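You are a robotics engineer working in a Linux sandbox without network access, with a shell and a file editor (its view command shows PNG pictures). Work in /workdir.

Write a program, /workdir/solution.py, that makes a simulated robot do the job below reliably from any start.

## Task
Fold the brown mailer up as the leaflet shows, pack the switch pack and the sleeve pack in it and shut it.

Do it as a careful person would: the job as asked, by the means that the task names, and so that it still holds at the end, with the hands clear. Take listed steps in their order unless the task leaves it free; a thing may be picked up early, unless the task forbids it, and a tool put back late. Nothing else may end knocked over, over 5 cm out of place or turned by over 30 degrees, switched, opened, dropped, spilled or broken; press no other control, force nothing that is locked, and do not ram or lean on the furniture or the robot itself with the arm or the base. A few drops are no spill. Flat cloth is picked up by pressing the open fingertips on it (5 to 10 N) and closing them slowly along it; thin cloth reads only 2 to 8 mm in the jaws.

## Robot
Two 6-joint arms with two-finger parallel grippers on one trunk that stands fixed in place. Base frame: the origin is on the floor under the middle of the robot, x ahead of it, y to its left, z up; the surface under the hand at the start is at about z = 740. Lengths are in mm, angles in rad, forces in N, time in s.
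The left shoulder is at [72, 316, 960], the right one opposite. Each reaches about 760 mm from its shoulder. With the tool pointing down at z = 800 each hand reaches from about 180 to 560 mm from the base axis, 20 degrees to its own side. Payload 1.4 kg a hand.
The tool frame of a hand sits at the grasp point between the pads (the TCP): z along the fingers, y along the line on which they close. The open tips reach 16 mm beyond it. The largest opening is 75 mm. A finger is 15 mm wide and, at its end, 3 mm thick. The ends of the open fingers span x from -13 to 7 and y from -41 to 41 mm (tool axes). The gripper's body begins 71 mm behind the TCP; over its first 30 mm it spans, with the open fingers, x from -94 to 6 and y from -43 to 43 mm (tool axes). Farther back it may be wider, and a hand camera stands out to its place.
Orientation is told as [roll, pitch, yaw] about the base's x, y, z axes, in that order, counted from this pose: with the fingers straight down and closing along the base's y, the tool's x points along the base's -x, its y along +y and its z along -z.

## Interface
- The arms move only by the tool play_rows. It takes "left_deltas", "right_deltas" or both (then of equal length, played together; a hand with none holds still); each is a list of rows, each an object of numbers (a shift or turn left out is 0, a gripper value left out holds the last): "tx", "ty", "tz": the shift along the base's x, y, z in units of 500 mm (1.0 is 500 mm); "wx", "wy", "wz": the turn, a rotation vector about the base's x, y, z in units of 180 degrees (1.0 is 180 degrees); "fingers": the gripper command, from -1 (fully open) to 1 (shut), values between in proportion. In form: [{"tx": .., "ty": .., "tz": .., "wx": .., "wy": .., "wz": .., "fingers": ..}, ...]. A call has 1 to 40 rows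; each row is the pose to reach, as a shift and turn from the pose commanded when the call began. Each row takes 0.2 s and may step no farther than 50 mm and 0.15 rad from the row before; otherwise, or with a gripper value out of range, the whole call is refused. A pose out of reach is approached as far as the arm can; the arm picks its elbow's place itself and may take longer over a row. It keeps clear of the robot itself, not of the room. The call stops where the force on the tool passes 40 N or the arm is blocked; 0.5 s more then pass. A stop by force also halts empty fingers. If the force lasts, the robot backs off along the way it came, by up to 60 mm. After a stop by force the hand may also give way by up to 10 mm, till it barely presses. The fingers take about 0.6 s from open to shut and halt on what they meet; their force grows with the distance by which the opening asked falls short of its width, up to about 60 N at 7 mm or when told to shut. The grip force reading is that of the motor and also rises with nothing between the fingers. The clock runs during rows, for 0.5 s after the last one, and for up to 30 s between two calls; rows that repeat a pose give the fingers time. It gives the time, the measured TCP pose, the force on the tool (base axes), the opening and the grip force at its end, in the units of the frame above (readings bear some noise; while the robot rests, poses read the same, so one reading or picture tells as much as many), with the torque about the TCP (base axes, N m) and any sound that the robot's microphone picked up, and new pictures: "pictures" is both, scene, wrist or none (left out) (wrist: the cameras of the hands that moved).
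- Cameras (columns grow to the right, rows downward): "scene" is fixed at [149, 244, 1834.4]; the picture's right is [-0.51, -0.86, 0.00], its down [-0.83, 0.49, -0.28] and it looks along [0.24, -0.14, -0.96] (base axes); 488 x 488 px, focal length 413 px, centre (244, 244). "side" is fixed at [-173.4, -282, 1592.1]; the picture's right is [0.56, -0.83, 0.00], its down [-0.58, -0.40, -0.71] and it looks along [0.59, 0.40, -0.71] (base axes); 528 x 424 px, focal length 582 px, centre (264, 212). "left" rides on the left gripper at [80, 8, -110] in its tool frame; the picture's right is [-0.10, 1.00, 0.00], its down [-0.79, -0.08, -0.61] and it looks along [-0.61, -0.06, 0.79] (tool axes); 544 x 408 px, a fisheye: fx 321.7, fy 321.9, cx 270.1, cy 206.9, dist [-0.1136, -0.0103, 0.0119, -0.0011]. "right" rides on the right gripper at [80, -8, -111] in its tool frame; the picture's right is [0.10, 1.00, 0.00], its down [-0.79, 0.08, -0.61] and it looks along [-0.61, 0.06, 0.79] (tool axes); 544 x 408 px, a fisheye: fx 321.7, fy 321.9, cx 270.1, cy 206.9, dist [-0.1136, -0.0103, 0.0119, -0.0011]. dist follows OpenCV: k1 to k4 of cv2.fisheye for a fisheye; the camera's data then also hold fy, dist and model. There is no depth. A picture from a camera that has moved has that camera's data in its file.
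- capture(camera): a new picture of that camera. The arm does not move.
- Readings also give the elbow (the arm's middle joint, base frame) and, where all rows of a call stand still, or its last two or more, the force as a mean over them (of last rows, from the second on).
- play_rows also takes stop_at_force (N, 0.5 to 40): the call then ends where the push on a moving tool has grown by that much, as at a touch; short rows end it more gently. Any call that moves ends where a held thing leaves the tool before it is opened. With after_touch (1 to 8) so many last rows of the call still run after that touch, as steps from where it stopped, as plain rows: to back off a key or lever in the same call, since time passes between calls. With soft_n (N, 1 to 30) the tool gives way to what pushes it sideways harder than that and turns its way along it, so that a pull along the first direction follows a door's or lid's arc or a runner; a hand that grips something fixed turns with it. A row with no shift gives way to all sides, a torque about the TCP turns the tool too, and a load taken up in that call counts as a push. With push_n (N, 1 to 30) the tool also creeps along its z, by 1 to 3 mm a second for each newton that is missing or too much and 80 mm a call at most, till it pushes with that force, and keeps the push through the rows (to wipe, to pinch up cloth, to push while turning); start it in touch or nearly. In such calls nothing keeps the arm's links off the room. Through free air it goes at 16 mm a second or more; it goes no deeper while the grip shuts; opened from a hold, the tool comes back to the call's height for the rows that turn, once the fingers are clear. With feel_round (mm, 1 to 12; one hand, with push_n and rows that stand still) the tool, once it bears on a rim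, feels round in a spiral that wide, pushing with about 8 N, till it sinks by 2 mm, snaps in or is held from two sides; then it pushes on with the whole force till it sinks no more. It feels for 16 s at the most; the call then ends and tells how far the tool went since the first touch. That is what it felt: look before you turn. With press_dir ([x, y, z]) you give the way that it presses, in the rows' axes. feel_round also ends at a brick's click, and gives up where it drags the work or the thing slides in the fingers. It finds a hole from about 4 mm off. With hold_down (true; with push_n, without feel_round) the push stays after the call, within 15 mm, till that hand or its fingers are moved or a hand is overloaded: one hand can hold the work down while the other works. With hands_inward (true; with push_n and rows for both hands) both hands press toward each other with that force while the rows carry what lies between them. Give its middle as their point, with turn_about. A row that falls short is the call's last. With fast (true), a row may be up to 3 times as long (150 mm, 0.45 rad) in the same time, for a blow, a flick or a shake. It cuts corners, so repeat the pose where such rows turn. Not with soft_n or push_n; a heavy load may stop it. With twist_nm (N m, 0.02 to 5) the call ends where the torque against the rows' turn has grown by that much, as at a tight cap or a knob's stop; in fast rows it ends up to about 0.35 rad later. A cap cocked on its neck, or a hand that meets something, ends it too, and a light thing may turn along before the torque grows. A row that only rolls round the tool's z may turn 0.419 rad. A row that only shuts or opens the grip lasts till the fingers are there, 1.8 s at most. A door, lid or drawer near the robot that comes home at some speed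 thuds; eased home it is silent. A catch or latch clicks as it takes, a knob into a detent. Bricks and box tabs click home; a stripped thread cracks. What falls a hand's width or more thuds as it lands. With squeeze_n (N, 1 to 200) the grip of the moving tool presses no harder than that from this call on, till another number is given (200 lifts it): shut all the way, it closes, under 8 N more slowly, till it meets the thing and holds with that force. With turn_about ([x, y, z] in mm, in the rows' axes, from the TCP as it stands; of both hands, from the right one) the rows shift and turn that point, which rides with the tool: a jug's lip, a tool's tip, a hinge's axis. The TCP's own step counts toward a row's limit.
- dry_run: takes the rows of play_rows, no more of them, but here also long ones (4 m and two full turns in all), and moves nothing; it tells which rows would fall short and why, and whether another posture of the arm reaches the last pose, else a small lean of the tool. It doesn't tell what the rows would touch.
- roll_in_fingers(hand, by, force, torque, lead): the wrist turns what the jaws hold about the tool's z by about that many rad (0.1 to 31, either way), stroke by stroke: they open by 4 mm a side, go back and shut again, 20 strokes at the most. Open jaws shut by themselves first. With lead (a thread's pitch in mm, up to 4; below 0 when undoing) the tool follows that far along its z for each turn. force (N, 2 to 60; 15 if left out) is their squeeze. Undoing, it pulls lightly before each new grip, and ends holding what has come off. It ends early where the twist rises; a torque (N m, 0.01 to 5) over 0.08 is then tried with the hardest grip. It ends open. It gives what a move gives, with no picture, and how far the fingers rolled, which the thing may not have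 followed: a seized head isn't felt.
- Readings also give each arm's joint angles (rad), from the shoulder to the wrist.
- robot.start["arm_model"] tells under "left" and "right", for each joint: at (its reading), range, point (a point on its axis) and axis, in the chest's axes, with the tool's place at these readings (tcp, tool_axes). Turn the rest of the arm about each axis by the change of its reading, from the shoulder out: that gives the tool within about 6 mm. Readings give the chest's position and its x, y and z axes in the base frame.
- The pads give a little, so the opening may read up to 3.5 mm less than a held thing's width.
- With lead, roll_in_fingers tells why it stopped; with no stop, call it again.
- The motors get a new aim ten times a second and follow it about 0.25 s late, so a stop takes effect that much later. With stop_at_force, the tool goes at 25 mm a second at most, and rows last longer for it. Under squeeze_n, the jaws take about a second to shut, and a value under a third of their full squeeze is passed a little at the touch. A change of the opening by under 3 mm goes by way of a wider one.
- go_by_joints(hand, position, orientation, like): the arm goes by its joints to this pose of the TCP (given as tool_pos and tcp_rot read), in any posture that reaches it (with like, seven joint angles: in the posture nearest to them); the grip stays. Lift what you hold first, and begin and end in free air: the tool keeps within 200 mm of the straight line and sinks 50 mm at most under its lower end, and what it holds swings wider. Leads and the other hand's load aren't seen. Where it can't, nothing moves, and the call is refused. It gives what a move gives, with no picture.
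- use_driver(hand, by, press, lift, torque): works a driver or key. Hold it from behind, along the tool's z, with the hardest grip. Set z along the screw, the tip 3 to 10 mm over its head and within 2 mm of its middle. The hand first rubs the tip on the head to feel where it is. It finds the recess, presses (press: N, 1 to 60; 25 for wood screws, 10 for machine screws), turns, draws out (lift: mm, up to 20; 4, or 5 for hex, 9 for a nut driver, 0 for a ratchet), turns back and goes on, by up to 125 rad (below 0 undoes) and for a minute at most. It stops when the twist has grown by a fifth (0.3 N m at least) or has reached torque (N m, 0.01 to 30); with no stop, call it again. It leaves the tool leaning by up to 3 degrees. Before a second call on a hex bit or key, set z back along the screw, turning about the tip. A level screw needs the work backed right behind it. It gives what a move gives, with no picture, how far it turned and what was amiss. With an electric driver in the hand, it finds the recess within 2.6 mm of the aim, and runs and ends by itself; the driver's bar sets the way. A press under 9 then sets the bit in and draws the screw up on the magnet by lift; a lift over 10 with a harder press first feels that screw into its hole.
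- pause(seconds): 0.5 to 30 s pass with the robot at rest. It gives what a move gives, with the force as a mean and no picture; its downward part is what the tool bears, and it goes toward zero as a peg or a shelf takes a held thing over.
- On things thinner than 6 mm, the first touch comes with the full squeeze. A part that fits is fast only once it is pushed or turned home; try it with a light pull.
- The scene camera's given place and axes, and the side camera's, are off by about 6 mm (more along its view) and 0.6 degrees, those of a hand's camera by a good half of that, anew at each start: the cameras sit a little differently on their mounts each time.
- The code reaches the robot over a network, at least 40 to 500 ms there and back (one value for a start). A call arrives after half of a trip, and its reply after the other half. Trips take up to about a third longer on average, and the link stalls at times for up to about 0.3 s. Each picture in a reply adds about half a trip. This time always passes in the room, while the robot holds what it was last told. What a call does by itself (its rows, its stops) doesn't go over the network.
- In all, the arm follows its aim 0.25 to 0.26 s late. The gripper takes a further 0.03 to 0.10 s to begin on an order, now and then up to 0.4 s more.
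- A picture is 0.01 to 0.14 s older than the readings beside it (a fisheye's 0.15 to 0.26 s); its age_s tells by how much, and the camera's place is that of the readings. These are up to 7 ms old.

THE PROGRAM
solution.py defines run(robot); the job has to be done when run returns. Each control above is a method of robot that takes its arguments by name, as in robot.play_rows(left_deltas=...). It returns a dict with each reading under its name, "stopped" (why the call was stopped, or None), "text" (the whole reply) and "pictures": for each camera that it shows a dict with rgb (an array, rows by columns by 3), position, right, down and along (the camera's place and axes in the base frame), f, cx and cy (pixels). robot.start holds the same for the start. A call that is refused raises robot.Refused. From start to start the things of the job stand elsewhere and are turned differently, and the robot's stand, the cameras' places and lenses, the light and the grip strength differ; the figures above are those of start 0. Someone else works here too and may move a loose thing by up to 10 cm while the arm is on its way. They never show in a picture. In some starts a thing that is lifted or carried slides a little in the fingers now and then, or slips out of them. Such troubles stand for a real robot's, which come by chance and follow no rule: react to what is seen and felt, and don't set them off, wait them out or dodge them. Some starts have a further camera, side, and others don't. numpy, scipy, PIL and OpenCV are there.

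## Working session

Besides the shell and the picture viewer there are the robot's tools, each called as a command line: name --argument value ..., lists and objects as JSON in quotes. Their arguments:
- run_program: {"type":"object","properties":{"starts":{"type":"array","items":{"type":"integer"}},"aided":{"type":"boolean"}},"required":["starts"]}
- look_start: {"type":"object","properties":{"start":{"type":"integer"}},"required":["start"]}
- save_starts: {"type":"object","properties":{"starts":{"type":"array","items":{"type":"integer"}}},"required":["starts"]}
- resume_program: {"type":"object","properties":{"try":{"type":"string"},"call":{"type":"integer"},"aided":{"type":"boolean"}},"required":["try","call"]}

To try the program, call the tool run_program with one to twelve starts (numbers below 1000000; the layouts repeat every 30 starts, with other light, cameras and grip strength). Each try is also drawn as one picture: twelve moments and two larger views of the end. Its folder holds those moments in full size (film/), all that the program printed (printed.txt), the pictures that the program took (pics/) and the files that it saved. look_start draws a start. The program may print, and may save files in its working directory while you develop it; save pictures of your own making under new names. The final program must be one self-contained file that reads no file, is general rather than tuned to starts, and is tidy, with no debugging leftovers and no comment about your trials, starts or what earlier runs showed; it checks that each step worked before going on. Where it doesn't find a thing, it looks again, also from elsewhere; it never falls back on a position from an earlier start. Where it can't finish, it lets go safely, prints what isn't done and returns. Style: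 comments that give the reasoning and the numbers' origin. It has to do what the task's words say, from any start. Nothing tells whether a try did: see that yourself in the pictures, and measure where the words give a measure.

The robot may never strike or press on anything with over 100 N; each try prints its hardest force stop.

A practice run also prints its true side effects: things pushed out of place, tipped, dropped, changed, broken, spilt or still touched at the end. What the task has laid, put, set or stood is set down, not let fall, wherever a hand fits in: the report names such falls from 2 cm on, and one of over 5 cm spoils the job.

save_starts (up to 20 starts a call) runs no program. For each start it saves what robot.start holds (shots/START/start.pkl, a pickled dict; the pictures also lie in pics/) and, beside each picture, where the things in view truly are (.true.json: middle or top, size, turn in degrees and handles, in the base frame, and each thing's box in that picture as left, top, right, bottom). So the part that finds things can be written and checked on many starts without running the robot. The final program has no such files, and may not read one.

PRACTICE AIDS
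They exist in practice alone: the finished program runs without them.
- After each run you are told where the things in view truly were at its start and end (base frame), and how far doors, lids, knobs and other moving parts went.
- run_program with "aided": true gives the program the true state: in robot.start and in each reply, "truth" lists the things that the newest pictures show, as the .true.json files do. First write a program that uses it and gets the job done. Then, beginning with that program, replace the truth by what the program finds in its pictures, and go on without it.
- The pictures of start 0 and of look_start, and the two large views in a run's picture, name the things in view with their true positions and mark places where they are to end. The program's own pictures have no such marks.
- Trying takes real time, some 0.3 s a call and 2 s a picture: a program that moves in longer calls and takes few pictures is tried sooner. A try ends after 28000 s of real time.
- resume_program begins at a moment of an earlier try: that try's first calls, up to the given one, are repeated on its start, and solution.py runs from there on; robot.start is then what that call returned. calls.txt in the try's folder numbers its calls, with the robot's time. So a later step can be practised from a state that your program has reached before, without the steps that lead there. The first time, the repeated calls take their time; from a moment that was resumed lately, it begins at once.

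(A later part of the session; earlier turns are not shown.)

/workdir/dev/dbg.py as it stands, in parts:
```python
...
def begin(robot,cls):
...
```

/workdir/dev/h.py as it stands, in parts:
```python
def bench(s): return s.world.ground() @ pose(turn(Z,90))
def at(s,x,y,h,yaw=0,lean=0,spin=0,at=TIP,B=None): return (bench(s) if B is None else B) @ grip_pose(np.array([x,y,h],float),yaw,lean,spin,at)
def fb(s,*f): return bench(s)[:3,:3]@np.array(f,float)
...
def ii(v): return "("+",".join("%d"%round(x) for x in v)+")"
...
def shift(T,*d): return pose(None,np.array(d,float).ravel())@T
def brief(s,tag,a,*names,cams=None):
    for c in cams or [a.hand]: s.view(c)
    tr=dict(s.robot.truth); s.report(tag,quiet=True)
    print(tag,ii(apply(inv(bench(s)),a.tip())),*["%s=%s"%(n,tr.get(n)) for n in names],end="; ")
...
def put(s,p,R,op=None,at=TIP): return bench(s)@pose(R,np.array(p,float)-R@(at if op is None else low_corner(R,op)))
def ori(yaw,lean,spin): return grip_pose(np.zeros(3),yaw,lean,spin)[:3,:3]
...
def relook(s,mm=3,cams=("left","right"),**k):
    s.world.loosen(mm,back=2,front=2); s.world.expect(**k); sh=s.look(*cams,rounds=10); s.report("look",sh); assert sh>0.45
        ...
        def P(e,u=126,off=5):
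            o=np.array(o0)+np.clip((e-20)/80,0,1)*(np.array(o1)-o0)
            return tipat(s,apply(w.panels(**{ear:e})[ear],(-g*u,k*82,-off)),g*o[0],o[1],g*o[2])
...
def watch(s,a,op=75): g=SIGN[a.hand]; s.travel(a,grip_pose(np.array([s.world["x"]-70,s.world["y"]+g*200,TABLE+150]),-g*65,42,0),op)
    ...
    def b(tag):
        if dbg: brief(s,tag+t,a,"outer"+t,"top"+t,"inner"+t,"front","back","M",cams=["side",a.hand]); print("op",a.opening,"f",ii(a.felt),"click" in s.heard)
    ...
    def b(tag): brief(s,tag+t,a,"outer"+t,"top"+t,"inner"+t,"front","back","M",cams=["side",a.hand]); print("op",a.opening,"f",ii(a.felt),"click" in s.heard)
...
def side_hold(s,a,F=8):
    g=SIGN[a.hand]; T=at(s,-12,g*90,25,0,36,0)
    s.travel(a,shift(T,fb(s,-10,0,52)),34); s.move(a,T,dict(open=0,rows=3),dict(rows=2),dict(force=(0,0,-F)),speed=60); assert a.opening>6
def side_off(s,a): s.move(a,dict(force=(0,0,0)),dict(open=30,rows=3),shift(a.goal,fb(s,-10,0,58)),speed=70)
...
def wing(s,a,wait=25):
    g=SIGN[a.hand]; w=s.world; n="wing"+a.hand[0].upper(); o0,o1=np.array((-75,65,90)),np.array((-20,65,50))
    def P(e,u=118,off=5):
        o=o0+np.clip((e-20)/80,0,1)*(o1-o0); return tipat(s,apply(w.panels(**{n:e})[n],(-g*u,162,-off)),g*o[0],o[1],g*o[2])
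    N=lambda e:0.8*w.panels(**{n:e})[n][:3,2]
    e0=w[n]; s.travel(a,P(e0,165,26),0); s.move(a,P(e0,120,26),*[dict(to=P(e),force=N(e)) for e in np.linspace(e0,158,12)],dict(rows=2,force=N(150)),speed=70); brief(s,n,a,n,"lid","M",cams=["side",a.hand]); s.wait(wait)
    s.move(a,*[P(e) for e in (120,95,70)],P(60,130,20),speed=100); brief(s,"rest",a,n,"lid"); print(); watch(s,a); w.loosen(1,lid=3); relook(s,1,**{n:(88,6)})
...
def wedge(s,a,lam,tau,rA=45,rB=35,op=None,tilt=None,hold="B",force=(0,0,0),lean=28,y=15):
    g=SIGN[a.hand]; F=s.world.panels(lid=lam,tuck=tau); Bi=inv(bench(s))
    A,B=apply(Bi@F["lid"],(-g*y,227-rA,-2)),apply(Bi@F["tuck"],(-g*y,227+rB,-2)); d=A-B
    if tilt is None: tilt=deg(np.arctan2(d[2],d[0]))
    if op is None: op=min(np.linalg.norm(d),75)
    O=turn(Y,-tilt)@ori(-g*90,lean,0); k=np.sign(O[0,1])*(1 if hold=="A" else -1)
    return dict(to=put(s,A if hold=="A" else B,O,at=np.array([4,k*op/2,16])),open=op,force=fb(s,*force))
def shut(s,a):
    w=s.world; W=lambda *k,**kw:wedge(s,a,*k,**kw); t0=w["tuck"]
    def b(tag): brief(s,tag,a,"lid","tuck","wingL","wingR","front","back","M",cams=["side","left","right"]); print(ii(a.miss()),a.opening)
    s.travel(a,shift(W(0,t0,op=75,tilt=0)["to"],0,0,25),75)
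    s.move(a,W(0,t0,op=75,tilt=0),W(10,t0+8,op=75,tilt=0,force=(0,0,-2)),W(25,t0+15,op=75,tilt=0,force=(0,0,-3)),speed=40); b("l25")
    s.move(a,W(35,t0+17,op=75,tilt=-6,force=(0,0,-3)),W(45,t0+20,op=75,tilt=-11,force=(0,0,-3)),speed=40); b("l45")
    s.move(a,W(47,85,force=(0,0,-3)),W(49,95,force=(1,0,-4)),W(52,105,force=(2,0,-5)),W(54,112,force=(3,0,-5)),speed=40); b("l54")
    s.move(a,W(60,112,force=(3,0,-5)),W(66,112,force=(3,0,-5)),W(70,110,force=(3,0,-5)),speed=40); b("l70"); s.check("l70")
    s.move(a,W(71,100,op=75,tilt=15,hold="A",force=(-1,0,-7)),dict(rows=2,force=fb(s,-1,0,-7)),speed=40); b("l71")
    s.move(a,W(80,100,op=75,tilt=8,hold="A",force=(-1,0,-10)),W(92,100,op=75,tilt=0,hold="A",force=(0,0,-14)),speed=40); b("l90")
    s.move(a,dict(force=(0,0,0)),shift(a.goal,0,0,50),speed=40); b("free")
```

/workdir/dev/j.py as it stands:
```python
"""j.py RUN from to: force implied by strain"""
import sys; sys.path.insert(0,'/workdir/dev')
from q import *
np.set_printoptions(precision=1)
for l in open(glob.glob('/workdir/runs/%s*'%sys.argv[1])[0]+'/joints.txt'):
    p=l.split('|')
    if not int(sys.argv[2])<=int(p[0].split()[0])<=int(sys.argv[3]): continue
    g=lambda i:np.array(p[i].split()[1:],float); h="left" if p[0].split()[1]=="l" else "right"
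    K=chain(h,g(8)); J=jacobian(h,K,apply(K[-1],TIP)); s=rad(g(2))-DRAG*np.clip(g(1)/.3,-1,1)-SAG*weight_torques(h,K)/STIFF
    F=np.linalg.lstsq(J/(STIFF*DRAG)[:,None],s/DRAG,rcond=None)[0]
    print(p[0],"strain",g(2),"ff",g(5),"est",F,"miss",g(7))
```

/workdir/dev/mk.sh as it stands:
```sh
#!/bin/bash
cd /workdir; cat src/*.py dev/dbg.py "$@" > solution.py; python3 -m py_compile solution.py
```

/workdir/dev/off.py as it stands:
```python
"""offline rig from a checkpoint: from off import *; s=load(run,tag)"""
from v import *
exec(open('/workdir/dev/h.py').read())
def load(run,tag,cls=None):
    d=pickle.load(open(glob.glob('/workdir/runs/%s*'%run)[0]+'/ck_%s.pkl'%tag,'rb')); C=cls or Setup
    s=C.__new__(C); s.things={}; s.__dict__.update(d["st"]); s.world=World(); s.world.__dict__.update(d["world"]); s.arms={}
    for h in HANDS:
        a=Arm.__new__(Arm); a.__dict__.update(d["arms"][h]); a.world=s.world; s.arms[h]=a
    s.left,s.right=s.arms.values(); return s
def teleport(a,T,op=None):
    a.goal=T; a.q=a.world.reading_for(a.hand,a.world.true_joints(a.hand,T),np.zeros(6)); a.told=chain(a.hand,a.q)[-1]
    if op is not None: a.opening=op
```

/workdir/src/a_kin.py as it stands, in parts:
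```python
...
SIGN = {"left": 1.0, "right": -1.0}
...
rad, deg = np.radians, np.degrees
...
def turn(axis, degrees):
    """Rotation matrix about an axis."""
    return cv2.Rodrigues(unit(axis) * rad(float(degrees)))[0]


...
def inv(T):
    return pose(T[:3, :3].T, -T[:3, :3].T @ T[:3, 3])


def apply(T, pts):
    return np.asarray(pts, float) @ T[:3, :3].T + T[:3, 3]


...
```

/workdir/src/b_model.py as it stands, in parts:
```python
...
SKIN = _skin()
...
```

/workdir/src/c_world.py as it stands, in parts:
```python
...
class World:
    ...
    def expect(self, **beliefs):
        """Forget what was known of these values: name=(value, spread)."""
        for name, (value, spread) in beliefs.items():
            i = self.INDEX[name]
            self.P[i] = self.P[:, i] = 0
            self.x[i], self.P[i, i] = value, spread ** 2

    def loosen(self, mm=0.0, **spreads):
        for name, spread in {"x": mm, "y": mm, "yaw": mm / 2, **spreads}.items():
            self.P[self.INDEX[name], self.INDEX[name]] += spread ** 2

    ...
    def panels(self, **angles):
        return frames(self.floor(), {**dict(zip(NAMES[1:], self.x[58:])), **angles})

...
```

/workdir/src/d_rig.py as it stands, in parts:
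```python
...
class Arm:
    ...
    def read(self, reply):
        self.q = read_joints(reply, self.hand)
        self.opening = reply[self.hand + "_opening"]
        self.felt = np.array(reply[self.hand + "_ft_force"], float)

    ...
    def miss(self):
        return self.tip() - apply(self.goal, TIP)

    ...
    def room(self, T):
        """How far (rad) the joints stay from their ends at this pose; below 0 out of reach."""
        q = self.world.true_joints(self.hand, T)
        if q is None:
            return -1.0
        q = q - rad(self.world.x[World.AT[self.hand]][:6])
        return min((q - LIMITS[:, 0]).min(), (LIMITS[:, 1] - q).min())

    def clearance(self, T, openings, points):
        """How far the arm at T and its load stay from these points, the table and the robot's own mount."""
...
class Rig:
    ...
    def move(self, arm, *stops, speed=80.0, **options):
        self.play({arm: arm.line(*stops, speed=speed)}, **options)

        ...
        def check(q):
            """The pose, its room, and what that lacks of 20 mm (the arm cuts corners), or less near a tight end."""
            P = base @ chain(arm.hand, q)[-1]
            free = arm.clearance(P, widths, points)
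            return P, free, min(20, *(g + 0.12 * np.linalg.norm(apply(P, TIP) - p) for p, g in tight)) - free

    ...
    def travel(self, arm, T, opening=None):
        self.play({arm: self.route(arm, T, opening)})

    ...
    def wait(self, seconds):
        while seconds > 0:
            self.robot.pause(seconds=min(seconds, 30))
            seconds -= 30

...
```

View /workdir/dev/a.png

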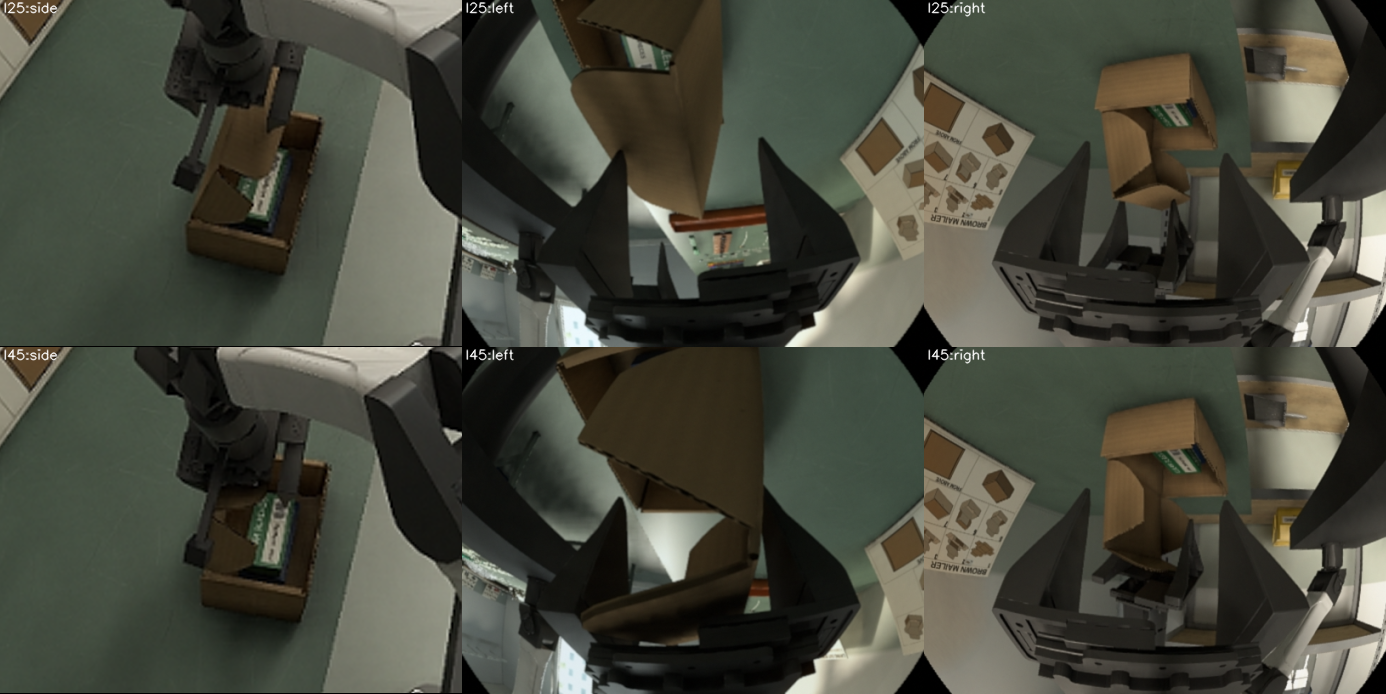

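```bash
cd /workdir; ls start0 start0/pics pics | head -30; python3 - <<'E'
import json,glob
f=sorted(glob.glob('/workdir/shots/26/pics/*scene*.true.json'))[0]
d=json.load(open(f))
for t in (d if isinstance(d,list) else d.get('things',d)):
    print(str(t)[:420])
E
cd dev; python3 v.py 064 1 3 crop=0,80,160,290 l25:right
```

```text
pics:

start0:
pics

start0/pics:
000_left.json
000_left.png
000_right.json
000_right.png
000_scene.json
000_scene.png
000_side.json
000_side.png
{'name': 'brown mailer', 'centre': [392.0, 27.0, 742.0], 'size': [186.0, 113.0, 3.0], 'yaw': -76.0, 'tilt': 0, 'foot_top_z': [740.0, 743.0], 'box': [193, 262, 282, 328]}
{'name': 'switch pack', 'centre': [404.0, -317.0, 749.0], 'size': [115.0, 54.0, 18.0], 'yaw': -107.0, 'tilt': 0, 'foot_top_z': [740.0, 758.0], 'box': [340, 349, 393, 406]}
{'name': 'brown mailer inside', 'top': [395.0, 28.0, 743.0], 'size': [142.0, 86.0], 'yaw': -76.0}
{'name': 'sleeve pack', 'centre': [565.0, 377.0, 748.0], 'size': [105.0, 46.0, 17.0], 'yaw': 3.0, 'tilt': 0, 'foot_top_z': [740.0, 757.0], 'box': [147, 147, 184, 189]}
{'name': 'brown mailer right front ear', 'centre': [336.0, -105.0, 742.0], 'handles': [[344.0, -123.0, 742.0]], 'moves': 'turns', 'axis': [-0.97, -0.24, 0.0], 'pivot': [328.0, -81.0, 742.0], 'now': -0.0, 'shut_open': [90.0, 0.0], 'box': [256, 345, 279, 360]}
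{'name': 'brown mailer right outer wall', 'centre': [421.0, -93.0, 742.0], 'moves': 'turns', 'axis': [-0.97, -0.24, 0.0], 'pivot': [414.0, -63.0, 742.0], 'now': -0.0, 'shut_open': [90.0, 0.0]}
{'name': 'brown mailer right wall top', 'centre': [429.0, -126.0, 742.0], 'moves': 'turns', 'axis': [-0.97, -0.24, 0.0], 'pivot': [428.0, -122.0, 742.0], 'now': -0.0, 'shut_open': [90.0, 0.0]}
{'name': 'brown mailer right inner wall', 'centre': [437.0, -158.0, 742.0], 'handles': [[442.0, -180.0, 742.0]], 'moves': 'turns', 'axis': [-0.97, -0.24, 0.0], 'pivot': [430.0, -129.0, 742.0], 'now': -0.0, 'shut_open': [90.0, 0.0]}
{'name': 'brown mailer front wall', 'centre': [307.0, 7.0, 742.0], 'moves': 'turns', 'axis': [-0.24, 0.97, 0.0], 'pivot': [337.0, 14.0, 742.0], 'now': -0.0, 'shut_open': [90.0, 0.0], 'box': [184, 306, 258, 357]}
{'name': 'brown mailer right back ear', 'centre': [502.0, -64.0, 742.0], 'handles': [[503.0, -84.0, 742.0]], 'moves': 'turns', 'axis': [-0.97, -0.24, 0.0], 'pivot': [498.0, -39.0, 742.0], 'now': -0.0, 'shut_open': [90.0, 0.0]}
{'name': 'brown mailer back wall', 'centre': [476.0, 48.0, 742.0], 'moves': 'turns', 'axis': [0.24, -0.97, 0.0], 'pivot': [446.0, 41.0, 742.0], 'now': -0.0, 'shut_open': [90.0, 0.0], 'box': [212, 241, 284, 288]}
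{'name': 'brown mailer left front ear', 'centre': [281.0, 119.0, 742.0], 'handles': [[280.0, 139.0, 742.0]], 'moves': 'turns', 'axis': [0.97, 0.24, 0.0], 'pivot': [285.0, 94.0, 742.0], 'now': -0.0, 'shut_open': [90.0, 0.0], 'box': [167, 300, 193, 328]}
{'name': 'brown mailer left inner wall', 'centre': [346.0, 213.0, 742.0], 'handles': [[341.0, 235.0, 742.0]], 'moves': 'turns', 'axis': [0.97, 0.24, 0.0], 'pivot': [353.0, 184.0, 742.0], 'now': -0.0, 'shut_open': [90.0, 0.0], 'box': [146, 247, 184, 294]}
{'name': 'brown mailer left outer wall', 'centre': [362.0, 148.0, 742.0], 'moves': 'turns', 'axis': [0.97, 0.24, 0.0], 'pivot': [369.0, 118.0, 742.0], 'now': -0.0, 'shut_open': [90.0, 0.0], 'box': [169, 253, 210, 305]}
{'name': 'brown mailer right lid wing', 'centre': [584.0, -33.0, 742.0], 'handles': [[601.0, -51.0, 742.0]], 'moves': 'turns', 'axis': [-0.97, -0.24, 0.0], 'pivot': [577.0, -12.0, 742.0], 'now': -0.0, 'shut_open': [90.0, 0.0], 'box': [288, 227, 317, 260]}
{'name': 'brown mailer left wall top', 'centre': [354.0, 181.0, 742.0], 'moves': 'turns', 'axis': [0.97, 0.24, 0.0], 'pivot': [355.0, 177.0, 742.0], 'now': -0.0, 'shut_open': [90.0, 0.0], 'box': [167, 254, 187, 295]}
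```

View /workdir/start0/pics/000_side.png

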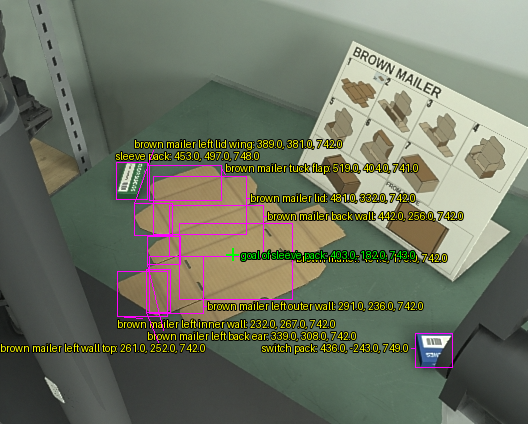

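```bash
cd /workdir; python3 - <<'E'
import glob,cv2,json,numpy as np
# find side pictures with big focal length
L=[]
for f in glob.glob('shots/*/pics/*side.json'):
    d=json.load(open(f)); L.append((d['f'],f))
L.sort(reverse=True); print(L[:4])
ims=[cv2.resize(cv2.imread(f.replace('.json','.png')),(528,424)) for _,f in L[:6]]
cv2.imwrite('dev/b.png',np.vstack([np.hstack(ims[:3]),np.hstack(ims[3:])]))
im=cv2.imread('start0/pics/000_side.png')[40:290,290:528]
cv2.imwrite('dev/a.png',cv2.resize(cv2.imread(glob.glob('shots/0/pics/*side.png')[0])[40:290,290:528],None,fx=3.5,fy=3.5,interpolation=cv2.INTER_CUBIC))
E
```

```text
[(582.5, 'shots/8/pics/000_side.json'), (582.5, 'shots/28/pics/000_side.json'), (582.5, 'shots/22/pics/000_side.json'), (582.5, 'shots/2/pics/000_side.json')]
```

View /workdir/dev/a.png

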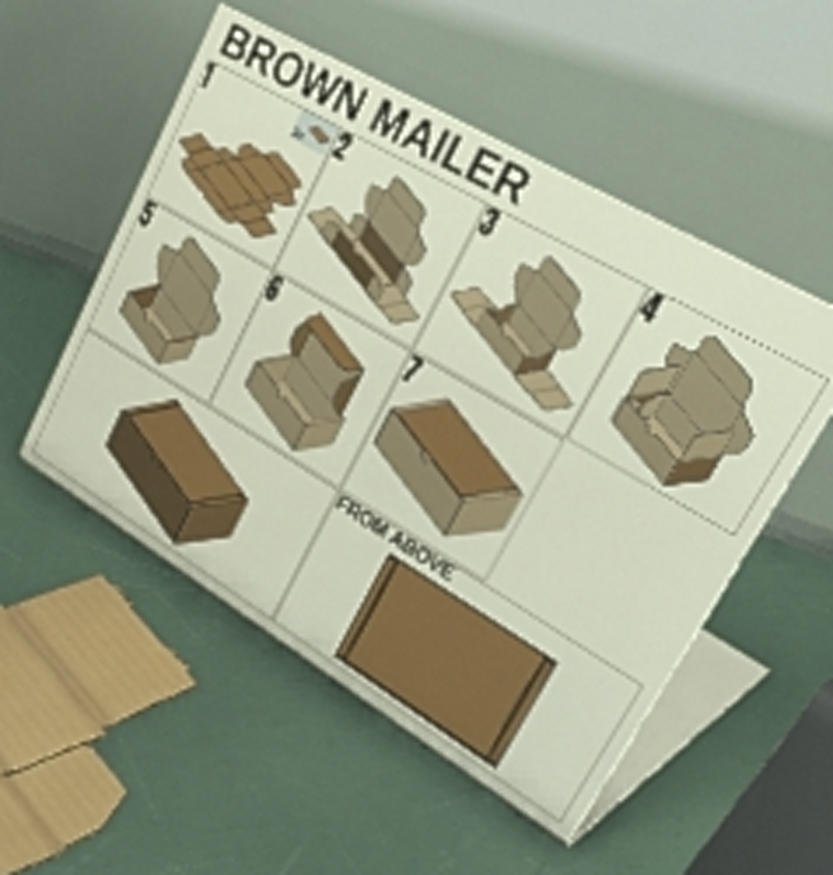

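```bash
cd /workdir; cat runs/064*/printed.txt | cut -c1-260 | tail -12; cd dev; python3 j.py 064 407 436; python3 j.py 063 345 356; grep -E "tuck|rest" ../runs/063*/printed.txt | cut -c1-300
```

```text
resumed /workdir/runs/063_start26/ck_wings.pkl mismatch 2.9
seat (-19,88,69) outerL=89.6 topL=79.4 innerL=99.8 front=85.9 back=85.2; False
seat (-19,86,68) outerL=90.4 topL=84.5 innerL=95.9 front=85.9 back=85.2; False
seat (-22,89,64) outerL=90.4 topL=92.0 innerL=88.4 front=85.9 back=85.2; False
free (-19,90,90) outerL=89.5 topL=90.9 innerL=88.4; 
l25 (25,11,159) lid=14.8 tuck=95.0 wingL=79.2 wingR=86.1 front=85.9 back=91.3 M=(398, 5, 741, -90, 0); (1,-1,-5) 75.0
l45 (2,13,114) lid=3.5 tuck=64.0 wingL=79.0 wingR=86.0 front=85.9 back=91.3 M=(385, 5, 741, -86, 0); (7,2,-8) 75.0
l54 (12,10,113) lid=3.5 tuck=76.3 wingL=79.0 wingR=86.0 front=85.9 back=91.3 M=(374, 4, 741, -86, 0); (24,-1,8) 50.7
l70 (4,7,106) lid=17.6 tuck=81.5 wingL=79.0 wingR=86.0 front=85.9 back=91.3 M=(375, 4, 741, -85, 0); (25,-4,23) 50.9
l71 (-19,8,90) lid=20.0 tuck=88.3 wingL=79.0 wingR=85.9 front=85.9 back=91.3 M=(376, 4, 741, -86, 0); (16,-4,9) 74.9
l90 (2,12,95) lid=24.9 tuck=89.6 wingL=78.8 wingR=85.9 front=85.9 back=91.1 M=(378, 4, 754, -86, 13); (44,0,27) 74.9
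free (-35,14,115) lid=11.0 tuck=64.5 wingL=79.0 wingR=85.9 front=85.9 back=91.0 M=(357, 7, 741, -85, 0); (7,3,-3) 74.9
407 l 36  strain [ 0.2  0.6 -2.1 -0.1 -0.6 -0.7] ff [0. 0. 0.] est [-0.2 -0.3  3. ] miss [-2.6  0.  -7.5]
408 l 13  strain [ 0.2 -0.3  0.8 -0.4 -0.3 -0.2] ff [ 0.  0. -3.] est [-0.1 -0.6 -1.4] miss [ 0.1 -0.3 -5.2]
412 l  8  strain [-0.3  1.   0.6  0.7 -2.4  0.1] ff [ 0.  0. -3.] est [-0.9 -1.  -0. ] miss [ 6.5  1.8 -7.2]
416 l  6  strain [-0.   0.8  1.2  0.2 -0.8  0.4] ff [ 3. -0. -5.] est [ 0.6 -1.4 -5.2] miss [23.6 -0.4  8.3]
420 l  5  strain [-0.2  1.6  1.9  1.2 -2.6  1. ] ff [ 3. -0. -5.] est [  4.5  -3.9 -12.1] miss [24.7 -2.5 23.2]
425 l  4  strain [-0.2  2.5  2.2  5.4 -5.1  0.5] ff [-1.  0. -7.] est [ -0.9  -2.6 -10.8] miss [15.5 -3.   8.7]
429 l  4  strain [-0.2  6.8  3.5  6.1 -6.7  0.7] ff [  0.   0. -14.] est [ -0.3  -5.  -22.5] miss [43.   0.4 27.7]
433 l 11  strain [ 0.1 -1.1 -0.7 -0.3 -2.2 -0.2] ff [0. 0. 0.] est [-0.6 -1.3  0.7] miss [ 6.1  3.3 -2.9]
345 l 29  strain [ 1.   2.3 -5.   2.8  0.8  0.5] ff [0. 0. 0.] est [-2.3 -0.1 -0.9] miss [-3.9  1.7 -1.3]
346 l 10  strain [ 0.9  0.5 -3.9  2.6  0.9 -0.2] ff [0. 0. 0.] est [-2.7  0.9 -0.8] miss [-3.8  0.9 -3.9]
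347 l 25  strain [ 0.6  0.2 -0.3  2.7  6.  -1.9] ff [ 3.9 -0.8 -2. ] est [ 7.4 -6.6 -3.3] miss [-1.9  3.9  4.4]
352 l 15  strain [ 0.7 -2.1 -0.6  3.1  1.8 -1.1] ff [0. 0. 0.] est [ 1.2 -3.8 -4.3] miss [-5.   3.4 -2.1]
tuck (79,59,165) tuck=108.7 lid=-11.9 back=83.0 M=(410, -6, 741, -102, 0); rest (9,95,199) tuck=60.5 lid=1.0 back=84.0 M=(411, -6, 741, -102, 0); 
wingL (44,59,107) wingL=144.2 lid=-2.3 M=(393, 5, 742, -89, 0); rest (32,126,110) wingL=85.4 lid=None; 
wingR (51,-60,107) wingR=147.9 lid=-3.4 M=(394, 6, 742, -90, 0); rest (34,-124,110) wingR=87.4 lid=None; 
```

```bash
cd /workdir; python3 - <<'E'
s=open('dev/h.py').read()
s=s.replace("T=at(s,-12,g*90,25,0,36,0)","T=at(s,-18,g*90,30,0,37,0)")
s=s.replace("N=lambda e:0.8*w.panels(**{n:e})[n][:3,2]","N=lambda e:(0.8+max(e-110,0)/25)*w.panels(**{n:e})[n][:3,2]")
s=s.replace("e0=w[n]; s.travel(a,P(e0,165,26),0); s.move(a,P(e0,120,26),","e0=w[n]; s.travel(a,P(e0,165 if e0<40 else 122,26),0); s.move(a,P(e0,120,26),")
i=s.index("def shut(")
s=s[:i]+'''def hook(s,a,lam,tilt,over=20,op=75,force=(0,0),lean=28,y=12):
    g=SIGN[a.hand]; F=inv(bench(s))@s.world.panels(lid=lam,back=91)["lid"]; e=rad(max(-tilt,lam))
    A=apply(F,(-g*y,227,-2))+over*np.array([np.sin(e),0,-np.cos(e)]); O=turn(Y,-tilt)@ori(-g*90,lean,0)
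    return dict(to=put(s,A,O,at=np.array([4,np.sign(O[0,1])*op/2,16])),open=op,force=fb(s,*(force[0]*F[:3,2]-force[1]*F[:3,1])))
def shut(s,a,stage=0):
    w=s.world; W=lambda *k,**kw:wedge(s,a,*k,**{"rA":26,"rB":38,"hold":"A","y":12,**kw}); H=lambda *k,**kw:hook(s,a,*k,**kw); t0=w["tuck"]; s.heard=""
    def b(tag): brief(s,tag,a,"lid","tuck","wingL","wingR","front","back","M",cams=["side","left","right"]); print(ii(a.miss()),a.opening,"click" in s.heard)
    if stage==0:
        l0=w["lid"]+w["back"]-91
        s.travel(a,shift(H(l0,-45)["to"],fb(s,12,0,12)),75)
        s.move(a,H(l0,-45),H(10,-45,force=(1,1)),H(25,-45,force=(2,2)),speed=40); b("l25"); w["back"]=91
        s.move(a,H(33,-43,force=(2.3,2)),H(42,-40,force=(2.6,1.8)),speed=40); b("l42")
        s.move(a,H(48,-20,23,force=(3,1.8)),H(52,8,26,force=(3,1.8)),speed=40); b("l52"); s.check("l52")
    if stage<=1:
        s.move(a,H(52,8,26,56,force=(3,1.8)),*[W(52,t,force=(-1+(t-60)/20,0,-3.8)) for t in (70,85,100,115)],speed=40); b("t115")
        s.move(a,W(60,115,force=(1.5,0,-4.5)),W(68,112,force=(1.5,0,-5)),speed=40); b("l68"); s.check("l68")
    s.move(a,W(70,100,op=60,tilt=-15,force=(0,0,-5)),dict(rows=2,force=fb(s,0,0,-5)),speed=40); b("l70")
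    s.move(a,H(80,0,26,force=(7,1)),H(92,5,26,force=(12,0)),dict(rows=2,force=fb(s,0,0,-12)),speed=40); b("l90"); s.check("l90")
    s.move(a,dict(force=(0,0,0)),shift(a.goal,0,0,50),speed=40); b("free")
'''
open('dev/h.py','w').write(s)
E
cat > dev/e10.py <<'E'
QUIET=True
def run(robot):
    s,tag=begin(robot,Setup); L,R=s.left,s.right; w=s.world
    if tag=="seated":
        w.expect(wingL=(79,3)); side_hold(s,R); wing(s,L,30); side_off(s,R); watch(s,R); side_hold(s,L); wing(s,R,30); side_off(s,L); watch(s,L); relook(s,2); s.check("w2")
    shut(s,L,{"l52":1,"l68":2}.get(tag,0))
E
cd dev; python3 - <<'E'
from off import *
s=load("064","seated"); a=s.left; w=s.world
w["back"]=91
for lam,tilt,ov in ((-8,-45,20),(10,-45,20),(25,-45,20),(33,-43,20),(42,-40,20),(48,-20,23),(52,8,26),(80,0,26),(92,5,26)):
    T=hook(s,a,lam,tilt,ov)["to"]; F=w.panels(lid=lam,tuck=62 if lam<60 else 92)
    print(lam,round(a.room(T),2),{n:round(c) for n in ("lid","tuck","wingL","front","topL") if (c:=a.clearance(T,[75],apply(F[n],SKIN[n])))<25})
for lam,t in ((52,70),(52,100),(52,115),(60,115),(68,112)):
    d=wedge(s,a,lam,t,rA=26,rB=38,hold="A",y=12); T=d["to"]; F=w.panels(lid=lam,tuck=t)
    print(lam,t,round(d["open"]),round(a.room(T),2),{n:round(c) for n in ("lid","tuck","wingL","front","topL") if (c:=a.clearance(T,[round(d["open"])],apply(F[n],SKIN[n])))<25})
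E
```

```text
-8 -1.0 {'lid': -99, 'tuck': -99, 'wingL': -99, 'front': -99, 'topL': -99}
10 -1.0 {'lid': -99, 'tuck': -99, 'wingL': -99, 'front': -99, 'topL': -99}
25 -1.0 {'lid': -99, 'tuck': -99, 'wingL': -99, 'front': -99, 'topL': -99}
33 -1.0 {'lid': -99, 'tuck': -99, 'wingL': -99, 'front': -99, 'topL': -99}
42 -1.0 {'lid': -99, 'tuck': -99, 'wingL': -99, 'front': -99, 'topL': -99}
48 0.37 {'lid': 1, 'tuck': 17}
52 1.07 {'lid': 3, 'tuck': 3}
80 1.05 {'lid': 1}
92 1.01 {'lid': 1}
52 70 55 0.98 {'lid': 3, 'tuck': 1}
52 100 45 0.9 {'lid': 3, 'tuck': 2, 'front': 21}
52 115 39 0.75 {'lid': 3, 'tuck': 2}
60 115 39 0.63 {'lid': 3, 'tuck': 2, 'front': 18}
68 112 40 0.55 {'lid': 3, 'tuck': 2, 'wingL': 23, 'front': 5, 'topL': 23}
```

```bash
cd /workdir; python3 - <<'E'
s=open('dev/h.py').read()
i=s.index("def hook(")
t=s[i:].replace("max(-tilt,lam)","max(tilt,lam)").replace(",-45",",45").replace(",-43",",43").replace(",-40",",40").replace("48,-20","48,20").replace("52,8,","52,-8,").replace("tilt=-15","tilt=15").replace("92,5,","92,-5,")
open('dev/h.py','w').write(s[:i]+t)
E
cd dev; python3 - <<'E'
from off import *
s=load("064","seated"); a=s.left; w=s.world
w["back"]=91
for lam,tilt,ov in ((-8,-45,20),(10,-45,20),(25,-45,20),(33,-43,20),(42,-40,20),(45,-30,20),(48,-20,23),(50,-6,24),(52,8,26),(80,0,26),(92,5,26)):
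    T=hook(s,a,lam,-tilt,ov)["to"]; F=w.panels(lid=lam,tuck=62 if lam<60 else 92)
    print(lam,round(a.room(T),2),{n:round(c) for n in ("lid","tuck","wingL","front","topL") if (c:=a.clearance(T,[75],apply(F[n],SKIN[n])))<25})
E
cd ..; bash dev/mk.sh dev/h.py dev/e10.py
```

```text
-8 0.92 {'lid': 1, 'tuck': -1}
10 0.81 {'lid': 2, 'tuck': 3}
25 0.72 {'lid': 2, 'tuck': 5}
33 0.69 {'lid': 2, 'tuck': 6}
42 0.68 {'lid': 2, 'tuck': 7, 'front': 11}
45 0.8 {'lid': 2, 'tuck': 12, 'front': 22}
48 0.94 {'lid': 1, 'tuck': 7}
50 1.01 {'lid': 2, 'tuck': 4}
52 0.7 {'lid': 2, 'tuck': 12}
80 1.05 {'lid': 1}
92 1.0 {'lid': 2, 'tuck': 22}
```

resume_program --try "runs/064_start26" --call 406 --aided true

```text
start 26: the program ran to its end; ended at 1173 s after 67 calls; force stops 0; side effects: sm box lid is still touched; sm box flap is still touched; picture: runs/065_start26/film.png
truly, at the start (base frame, mm): brown mailer middle [392.0, 27.0, 742.0], turned -76.0 degrees; switch pack middle [404.0, -317.0, 749.0], turned -107.0 degrees; brown mailer inside top [395.0, 28.0, 743.0], turned -76.0 degrees; sleeve pack middle [565.0, 377.0, 748.0], turned 3.0 degrees; brown mailer right front ear middle [336.0, -105.0, 742.0], turned to -0.0 degrees (shut 90.0, open 0.0); brown mailer right outer wall middle [421.0, -93.0, 742.0], turned to -0.0 degrees (shut 90.0, open 0.0); brown mailer right wall top middle [429.0, -126.0, 742.0], turned to -0.0 degrees (shut 90.0, open 0.0); brown mailer right inner wall middle [437.0, -158.0, 742.0], turned to -0.0 degrees (shut 90.0, open 0.0); brown mailer front wall middle [307.0, 7.0, 742.0], turned to -0.0 degrees (shut 90.0, open 0.0); brown mailer right back ear middle [502.0, -64.0, 742.0], turned to -0.0 degrees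 (shut 90.0, open 0.0); brown mailer back wall middle [476.0, 48.0, 742.0], turned to -0.0 degrees (shut 90.0, open 0.0); brown mailer left front ear middle [281.0, 119.0, 742.0], turned to -0.0 degrees (shut 90.0, open 0.0); brown mailer left inner wall middle [346.0, 213.0, 742.0], turned to -0.0 degrees (shut 90.0, open 0.0); brown mailer left outer wall middle [362.0, 148.0, 742.0], turned to -0.0 degrees (shut 90.0, open 0.0); brown mailer right lid wing middle [584.0, -33.0, 742.0], turned to -0.0 degrees (shut 90.0, open 0.0); brown mailer left wall top middle [354.0, 181.0, 742.0], turned to -0.0 degrees (shut 90.0, open 0.0)
truly, at the end (base frame, mm): brown mailer middle [338.0, 5.0, 741.0], turned -89.0 degrees; switch pack middle [337.0, 4.0, 752.0], turned -89.0 degrees; sleeve pack middle [341.0, 5.0, 769.0], turned -89.0 degrees; brown mailer lid middle [378.0, 6.0, 855.0], turned to 15.2 degrees (shut 90.0, open 0.0); brown mailer tuck flap middle [336.0, 5.0, 910.0], turned to 68.5 degrees (shut 90.0, open 0.0); brown mailer left lid wing middle [355.0, 88.0, 849.0], turned to 88.7 degrees (shut 90.0, open 0.0); brown mailer left wall top middle [337.0, 96.0, 803.0], turned to 88.8 degrees (shut 90.0, open 0.0); brown mailer right lid wing middle [357.0, -75.0, 849.0], turned to 92.9 degrees (shut 90.0, open 0.0); brown mailer back wall middle [394.0, 6.0, 772.0], turned to 91.3 degrees (shut 90.0, open 0.0); brown mailer left inner wall middle [337.0, 92.0, 773.0], turned to 90.6 degrees (shut 90.0, open 0.0); brown mailer front wall middle [280.0, 5.0, 772.0], turned to 85.8 degrees (shut 90.0, open 0.0); brown mailer left outer wall middle [337.0, 99.0, 772.0], turned to 89.5 degrees (shut 90.0, open 0.0); brown mailer left front ear middle [303.0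, 95.0, 772.0], turned to 89.5 degrees (shut 90.0, open 0.0); brown mailer right wall top middle [339.0, -85.0, 803.0], turned to 80.8 degrees (shut 90.0, open 0.0); brown mailer right inner wall middle [339.0, -81.0, 774.0], turned to 98.4 degrees (shut 90.0, open 0.0); brown mailer right outer wall middle [340.0, -88.0, 772.0], turned to 89.6 degrees (shut 90.0, open 0.0)
truly, parts that move: brown mailer right front ear turns from 90 (shut) to 0 (open) degrees: -0 at the start, -0 to 89.5 on the way, 89.5 at the end; brown mailer right outer wall turns from 90 (shut) to 0 (open) degrees: -0 at the start, -0 to 89.7 on the way, 89.6 at the end; brown mailer right wall top turns from 90 (shut) to 0 (open) degrees: -0 at the start, -0 to 80.8 on the way, 80.8 at the end; brown mailer right inner wall turns from 90 (shut) to 0 (open) degrees: -0 at the start, -0 to 100 on the way, 98.4 at the end; brown mailer front wall turns from 90 (shut) to 0 (open) degrees: -0 at the start, -0 to 85.9 on the way, 85.8 at the end; brown mailer right back ear turns from 90 (shut) to 0 (open) degrees: -0 at the start, -0 to 89.5 on the way, 89.5 at the end; brown mailer back wall turns from 90 (shut) to 0 (open) degrees: -0 at the start, -0 to 91.3 on the way, 91.3 at the end; brown mailer left front ear turns from 90 (shut) to 0 (open) degrees: -0 at the start, -0 to 90 on the way, 89.5 at the end
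resumed /workdir/runs/064_start26/ck_seated.pkl mismatch 0.5
wingL (50,52,112) wingL=149.7 lid=-4.3 M=(398, 6, 742, -90, 0); rest (36,125,108) wingL=88.8 lid=None; 
wingR (53,-52,111) wingR=155.4 lid=-4.1 M=(399, 5, 742, -91, 0); rest (35,-122,111) wingR=93.0 lid=None; 
l25 (-1,4,134) lid=13.5 tuck=60.4 wingL=88.8 wingR=93.0 front=85.8 back=91.3 M=(389, 5, 741, -89, 0); (3,-5,11) 75.0 False
l42 (-37,4,110) lid=35.7 tuck=60.4 wingL=88.8 wingR=92.9 front=85.8 back=91.3 M=(389, 5, 741, -89, 0); (-3,-5,4) 75.0 False
l52 (-28,6,129) lid=27.3 tuck=59.7 wingL=88.8 wingR=92.9 front=85.8 back=91.3 M=(389, 5, 741, -89, 0); (19,-3,8) 75.0 False
t115 (-27,1,112) lid=27.1 tuck=108.6 wingL=88.7 wingR=92.9 front=85.8 back=91.3 M=(367, 0, 741, -89, 0); (0,-7,8) 53.2 False
l68 (-36,1,91) lid=47.4 tuck=102.9 wingL=88.7 wingR=92.9 front=85.8 back=91.3 M=(377, 2, 741, -89, 0); (1,-7,10) 53.3 False
l70 (-28,3,102) lid=28.5 tuck=74.2 wingL=88.7 wingR=92.9 front=85.8 back=91.3 M=(375, 0, 741, -88, 0); (24,-6,17) 60.0 False
l90 (-4,4,88) lid=47.2 tuck=80.5 wingL=88.7 wingR=92.9 front=85.8 back=91.2 M=(379, 0, 761, -88, 21); (61,-5,24) 75.0 False
free (-58,11,111) lid=15.2 tuck=68.5 wingL=88.7 wingR=92.9 front=85.8 back=91.3 M=(338, 5, 741, -89, 0); (7,2,-4) 74.9 False
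```

```bash
cd /workdir; grep CHECK runs/065*/report.txt; cd dev; python3 j.py 065 437 480; python3 v.py 065 4 0.9 crop=110,20,430,330 l25:right l42:right l52:right t115:right l68:right l70:right l90:right free:right
```

```text
CHECKPOINT w2 call 437
CHECKPOINT l52 call 451
CHECKPOINT l68 call 460
CHECKPOINT l90 call 469
438 l 21  strain [ 0.1  0.9 -1.1 -1.7 -0.6 -1.6] ff [0. 0. 0.] est [ 3.4 -2.1 -2.4] miss [-3.5 -1.   1.1]
439 l 12  strain [ 0.2  0.5  1.2  3.  -2.8  0.1] ff [-0.9  0.  -2.7] est [ 3.  -2.7 -7.1] miss [ 3.1 -3.1 10.3]
443 l  6  strain [-0.   0.6  1.1  2.7 -2.4 -0.2] ff [-0.7  0.  -3.1] est [ 3.3 -2.1 -6.7] miss [-3.  -4.5  4.1]
447 l  9  strain [ 0.   2.4  0.8  1.8 -3.  -0.1] ff [-0.4  0.  -3.5] est [-1.8 -1.9 -5.4] miss [17.7 -1.6  7.9]
452 l 11  strain [-0.8  0.5  1.4  0.2 -0.5 -0.9] ff [ 1.8 -0.  -3.8] est [ 6.9 -2.8 -9.5] miss [-0.9 -6.3  6.7]
456 l  4  strain [-0.9  2.3  1.7  2.7 -2.4  0.2] ff [ 1.5 -0.  -5. ] est [  8.5  -3.5 -10.4] miss [ 0.  -6.2  9.5]
461 l  8  strain [-0.2  2.5  1.6  4.6 -4.9  1.5] ff [ 0.  0. -5.] est [  1.   -3.8 -13.5] miss [24.2 -5.6 17. ]
465 l  7  strain [ 0.6  5.1  3.6  6.8 -6.   2. ] ff [  0.   0. -12.] est [ -3.   -4.  -16.5] miss [59.6 -4.  22.8]
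470 l 10  strain [ 0.1 -1.3 -0.7 -0.2 -2.   0.5] ff [0. 0. 0.] est [-0.4 -0.8  1.9] miss [ 6.9  3.1 -4.1]
```

View /workdir/dev/a.png

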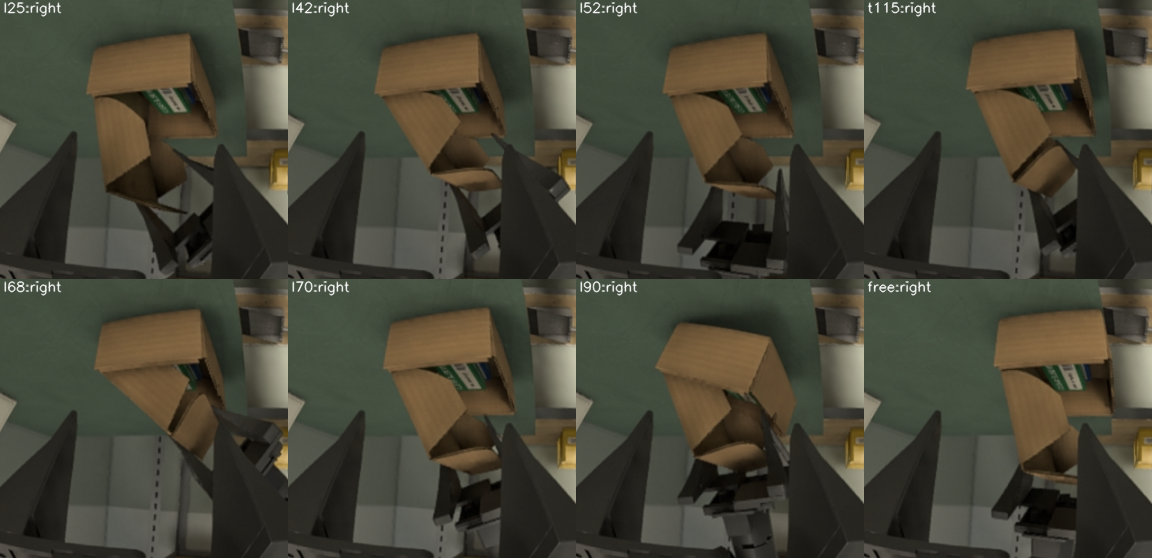

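```bash
cd /workdir; python3 - <<'E'
s=open('dev/h.py').read()
i=s.index("def shut(")
s=s[:i]+'''def shut(s,a,stage=0):
    w=s.world; o=s.right; W=lambda *k,**kw:wedge(s,a,*k,**{"rA":36,"rB":33,"hold":"A","y":4,"lean":18,**kw}); H=lambda *k,**kw:hook(s,a,*k,**{"lean":18,"y":4,**kw}); s.heard=""
    def b(tag): brief(s,tag,a,"lid","tuck","wingL","wingR","front","back","M",cams=["side","left","right"]); print(ii(a.miss()),a.opening,"click" in s.heard)
    def K(l,F=5,fx=0):
        t=np.interp(l,(0,22),(38,58)); d=H(l,t,22,0); return dict(to=shift(d["to"],fb(s,4*np.cos(rad(t)),0,4*np.sin(rad(t)))),force=fb(s,fx,0,-F))
    if stage==0:
        l0=w["lid"]+w["back"]-91
        s.travel(a,shift(K(l0)["to"],fb(s,12,0,12)),0)
        s.move(a,K(l0,0),K(5,2,-.7),K(15,4,-1),K(25,5,-1),speed=40); b("l25"); w["back"]=91
        s.move(a,*[K(l,5,-.5) for l in (35,45,55)],speed=40); b("l55")
        s.move(a,*[K(l,6) for l in (65,75,84)],speed=40); b("l84"); s.wait(30)
        s.move(a,*[K(l,f) for l,f in ((75,3),(62,1),(50,0),(40,0))],speed=60); s.move(a,shift(a.goal,0,0,30)); b("rest")
        s.travel(a,shift(W(48,62,op=70)["to"],0,0,50),70); w.loosen(6,tuck=5); relook(s,3,lid=(48,8)); print("seen",w["x"],w["lid"],w["tuck"],w["back"]); s.check("l52")
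    if stage<=1:
        l,t=w["lid"],w["tuck"]
        s.move(a,shift(W(l,t,op=66)["to"],0,0,25),W(l,t,op=66),W(l+2,t+5,force=(0,0,-2)),speed=40); b("on")
        s.move(a,*[W(l+3,k,force=(0,0,-3)) for k in (75,85,95,105,116)],dict(rows=3,force=(0,0,-3)),speed=40); b("t115")
        s.move(a,W(58,116,force=(0,0,-4)),W(67,116,force=(0,0,-6)),dict(rows=2,force=(0,0,-6)),speed=40); b("l68"); s.check("l68")
    s.move(a,W(69,100,op=52,tilt=10,force=(0,0,-7)),dict(rows=2,force=fb(s,0,0,-7)),speed=40); b("l70")
    s.move(a,W(80,100,op=55,tilt=-5,force=(0,0,-10)),W(92,100,op=55,tilt=-10,force=(0,0,-14)),dict(rows=2,force=fb(s,0,0,-14)),speed=40); b("l90"); s.check("l90")
    s.move(a,dict(force=(0,0,0)),shift(a.goal,0,0,50),speed=40); b("free")
'''
open('dev/h.py','w').write(s)
E
bash dev/mk.sh dev/h.py dev/e10.py
```

```text
(no output)
```

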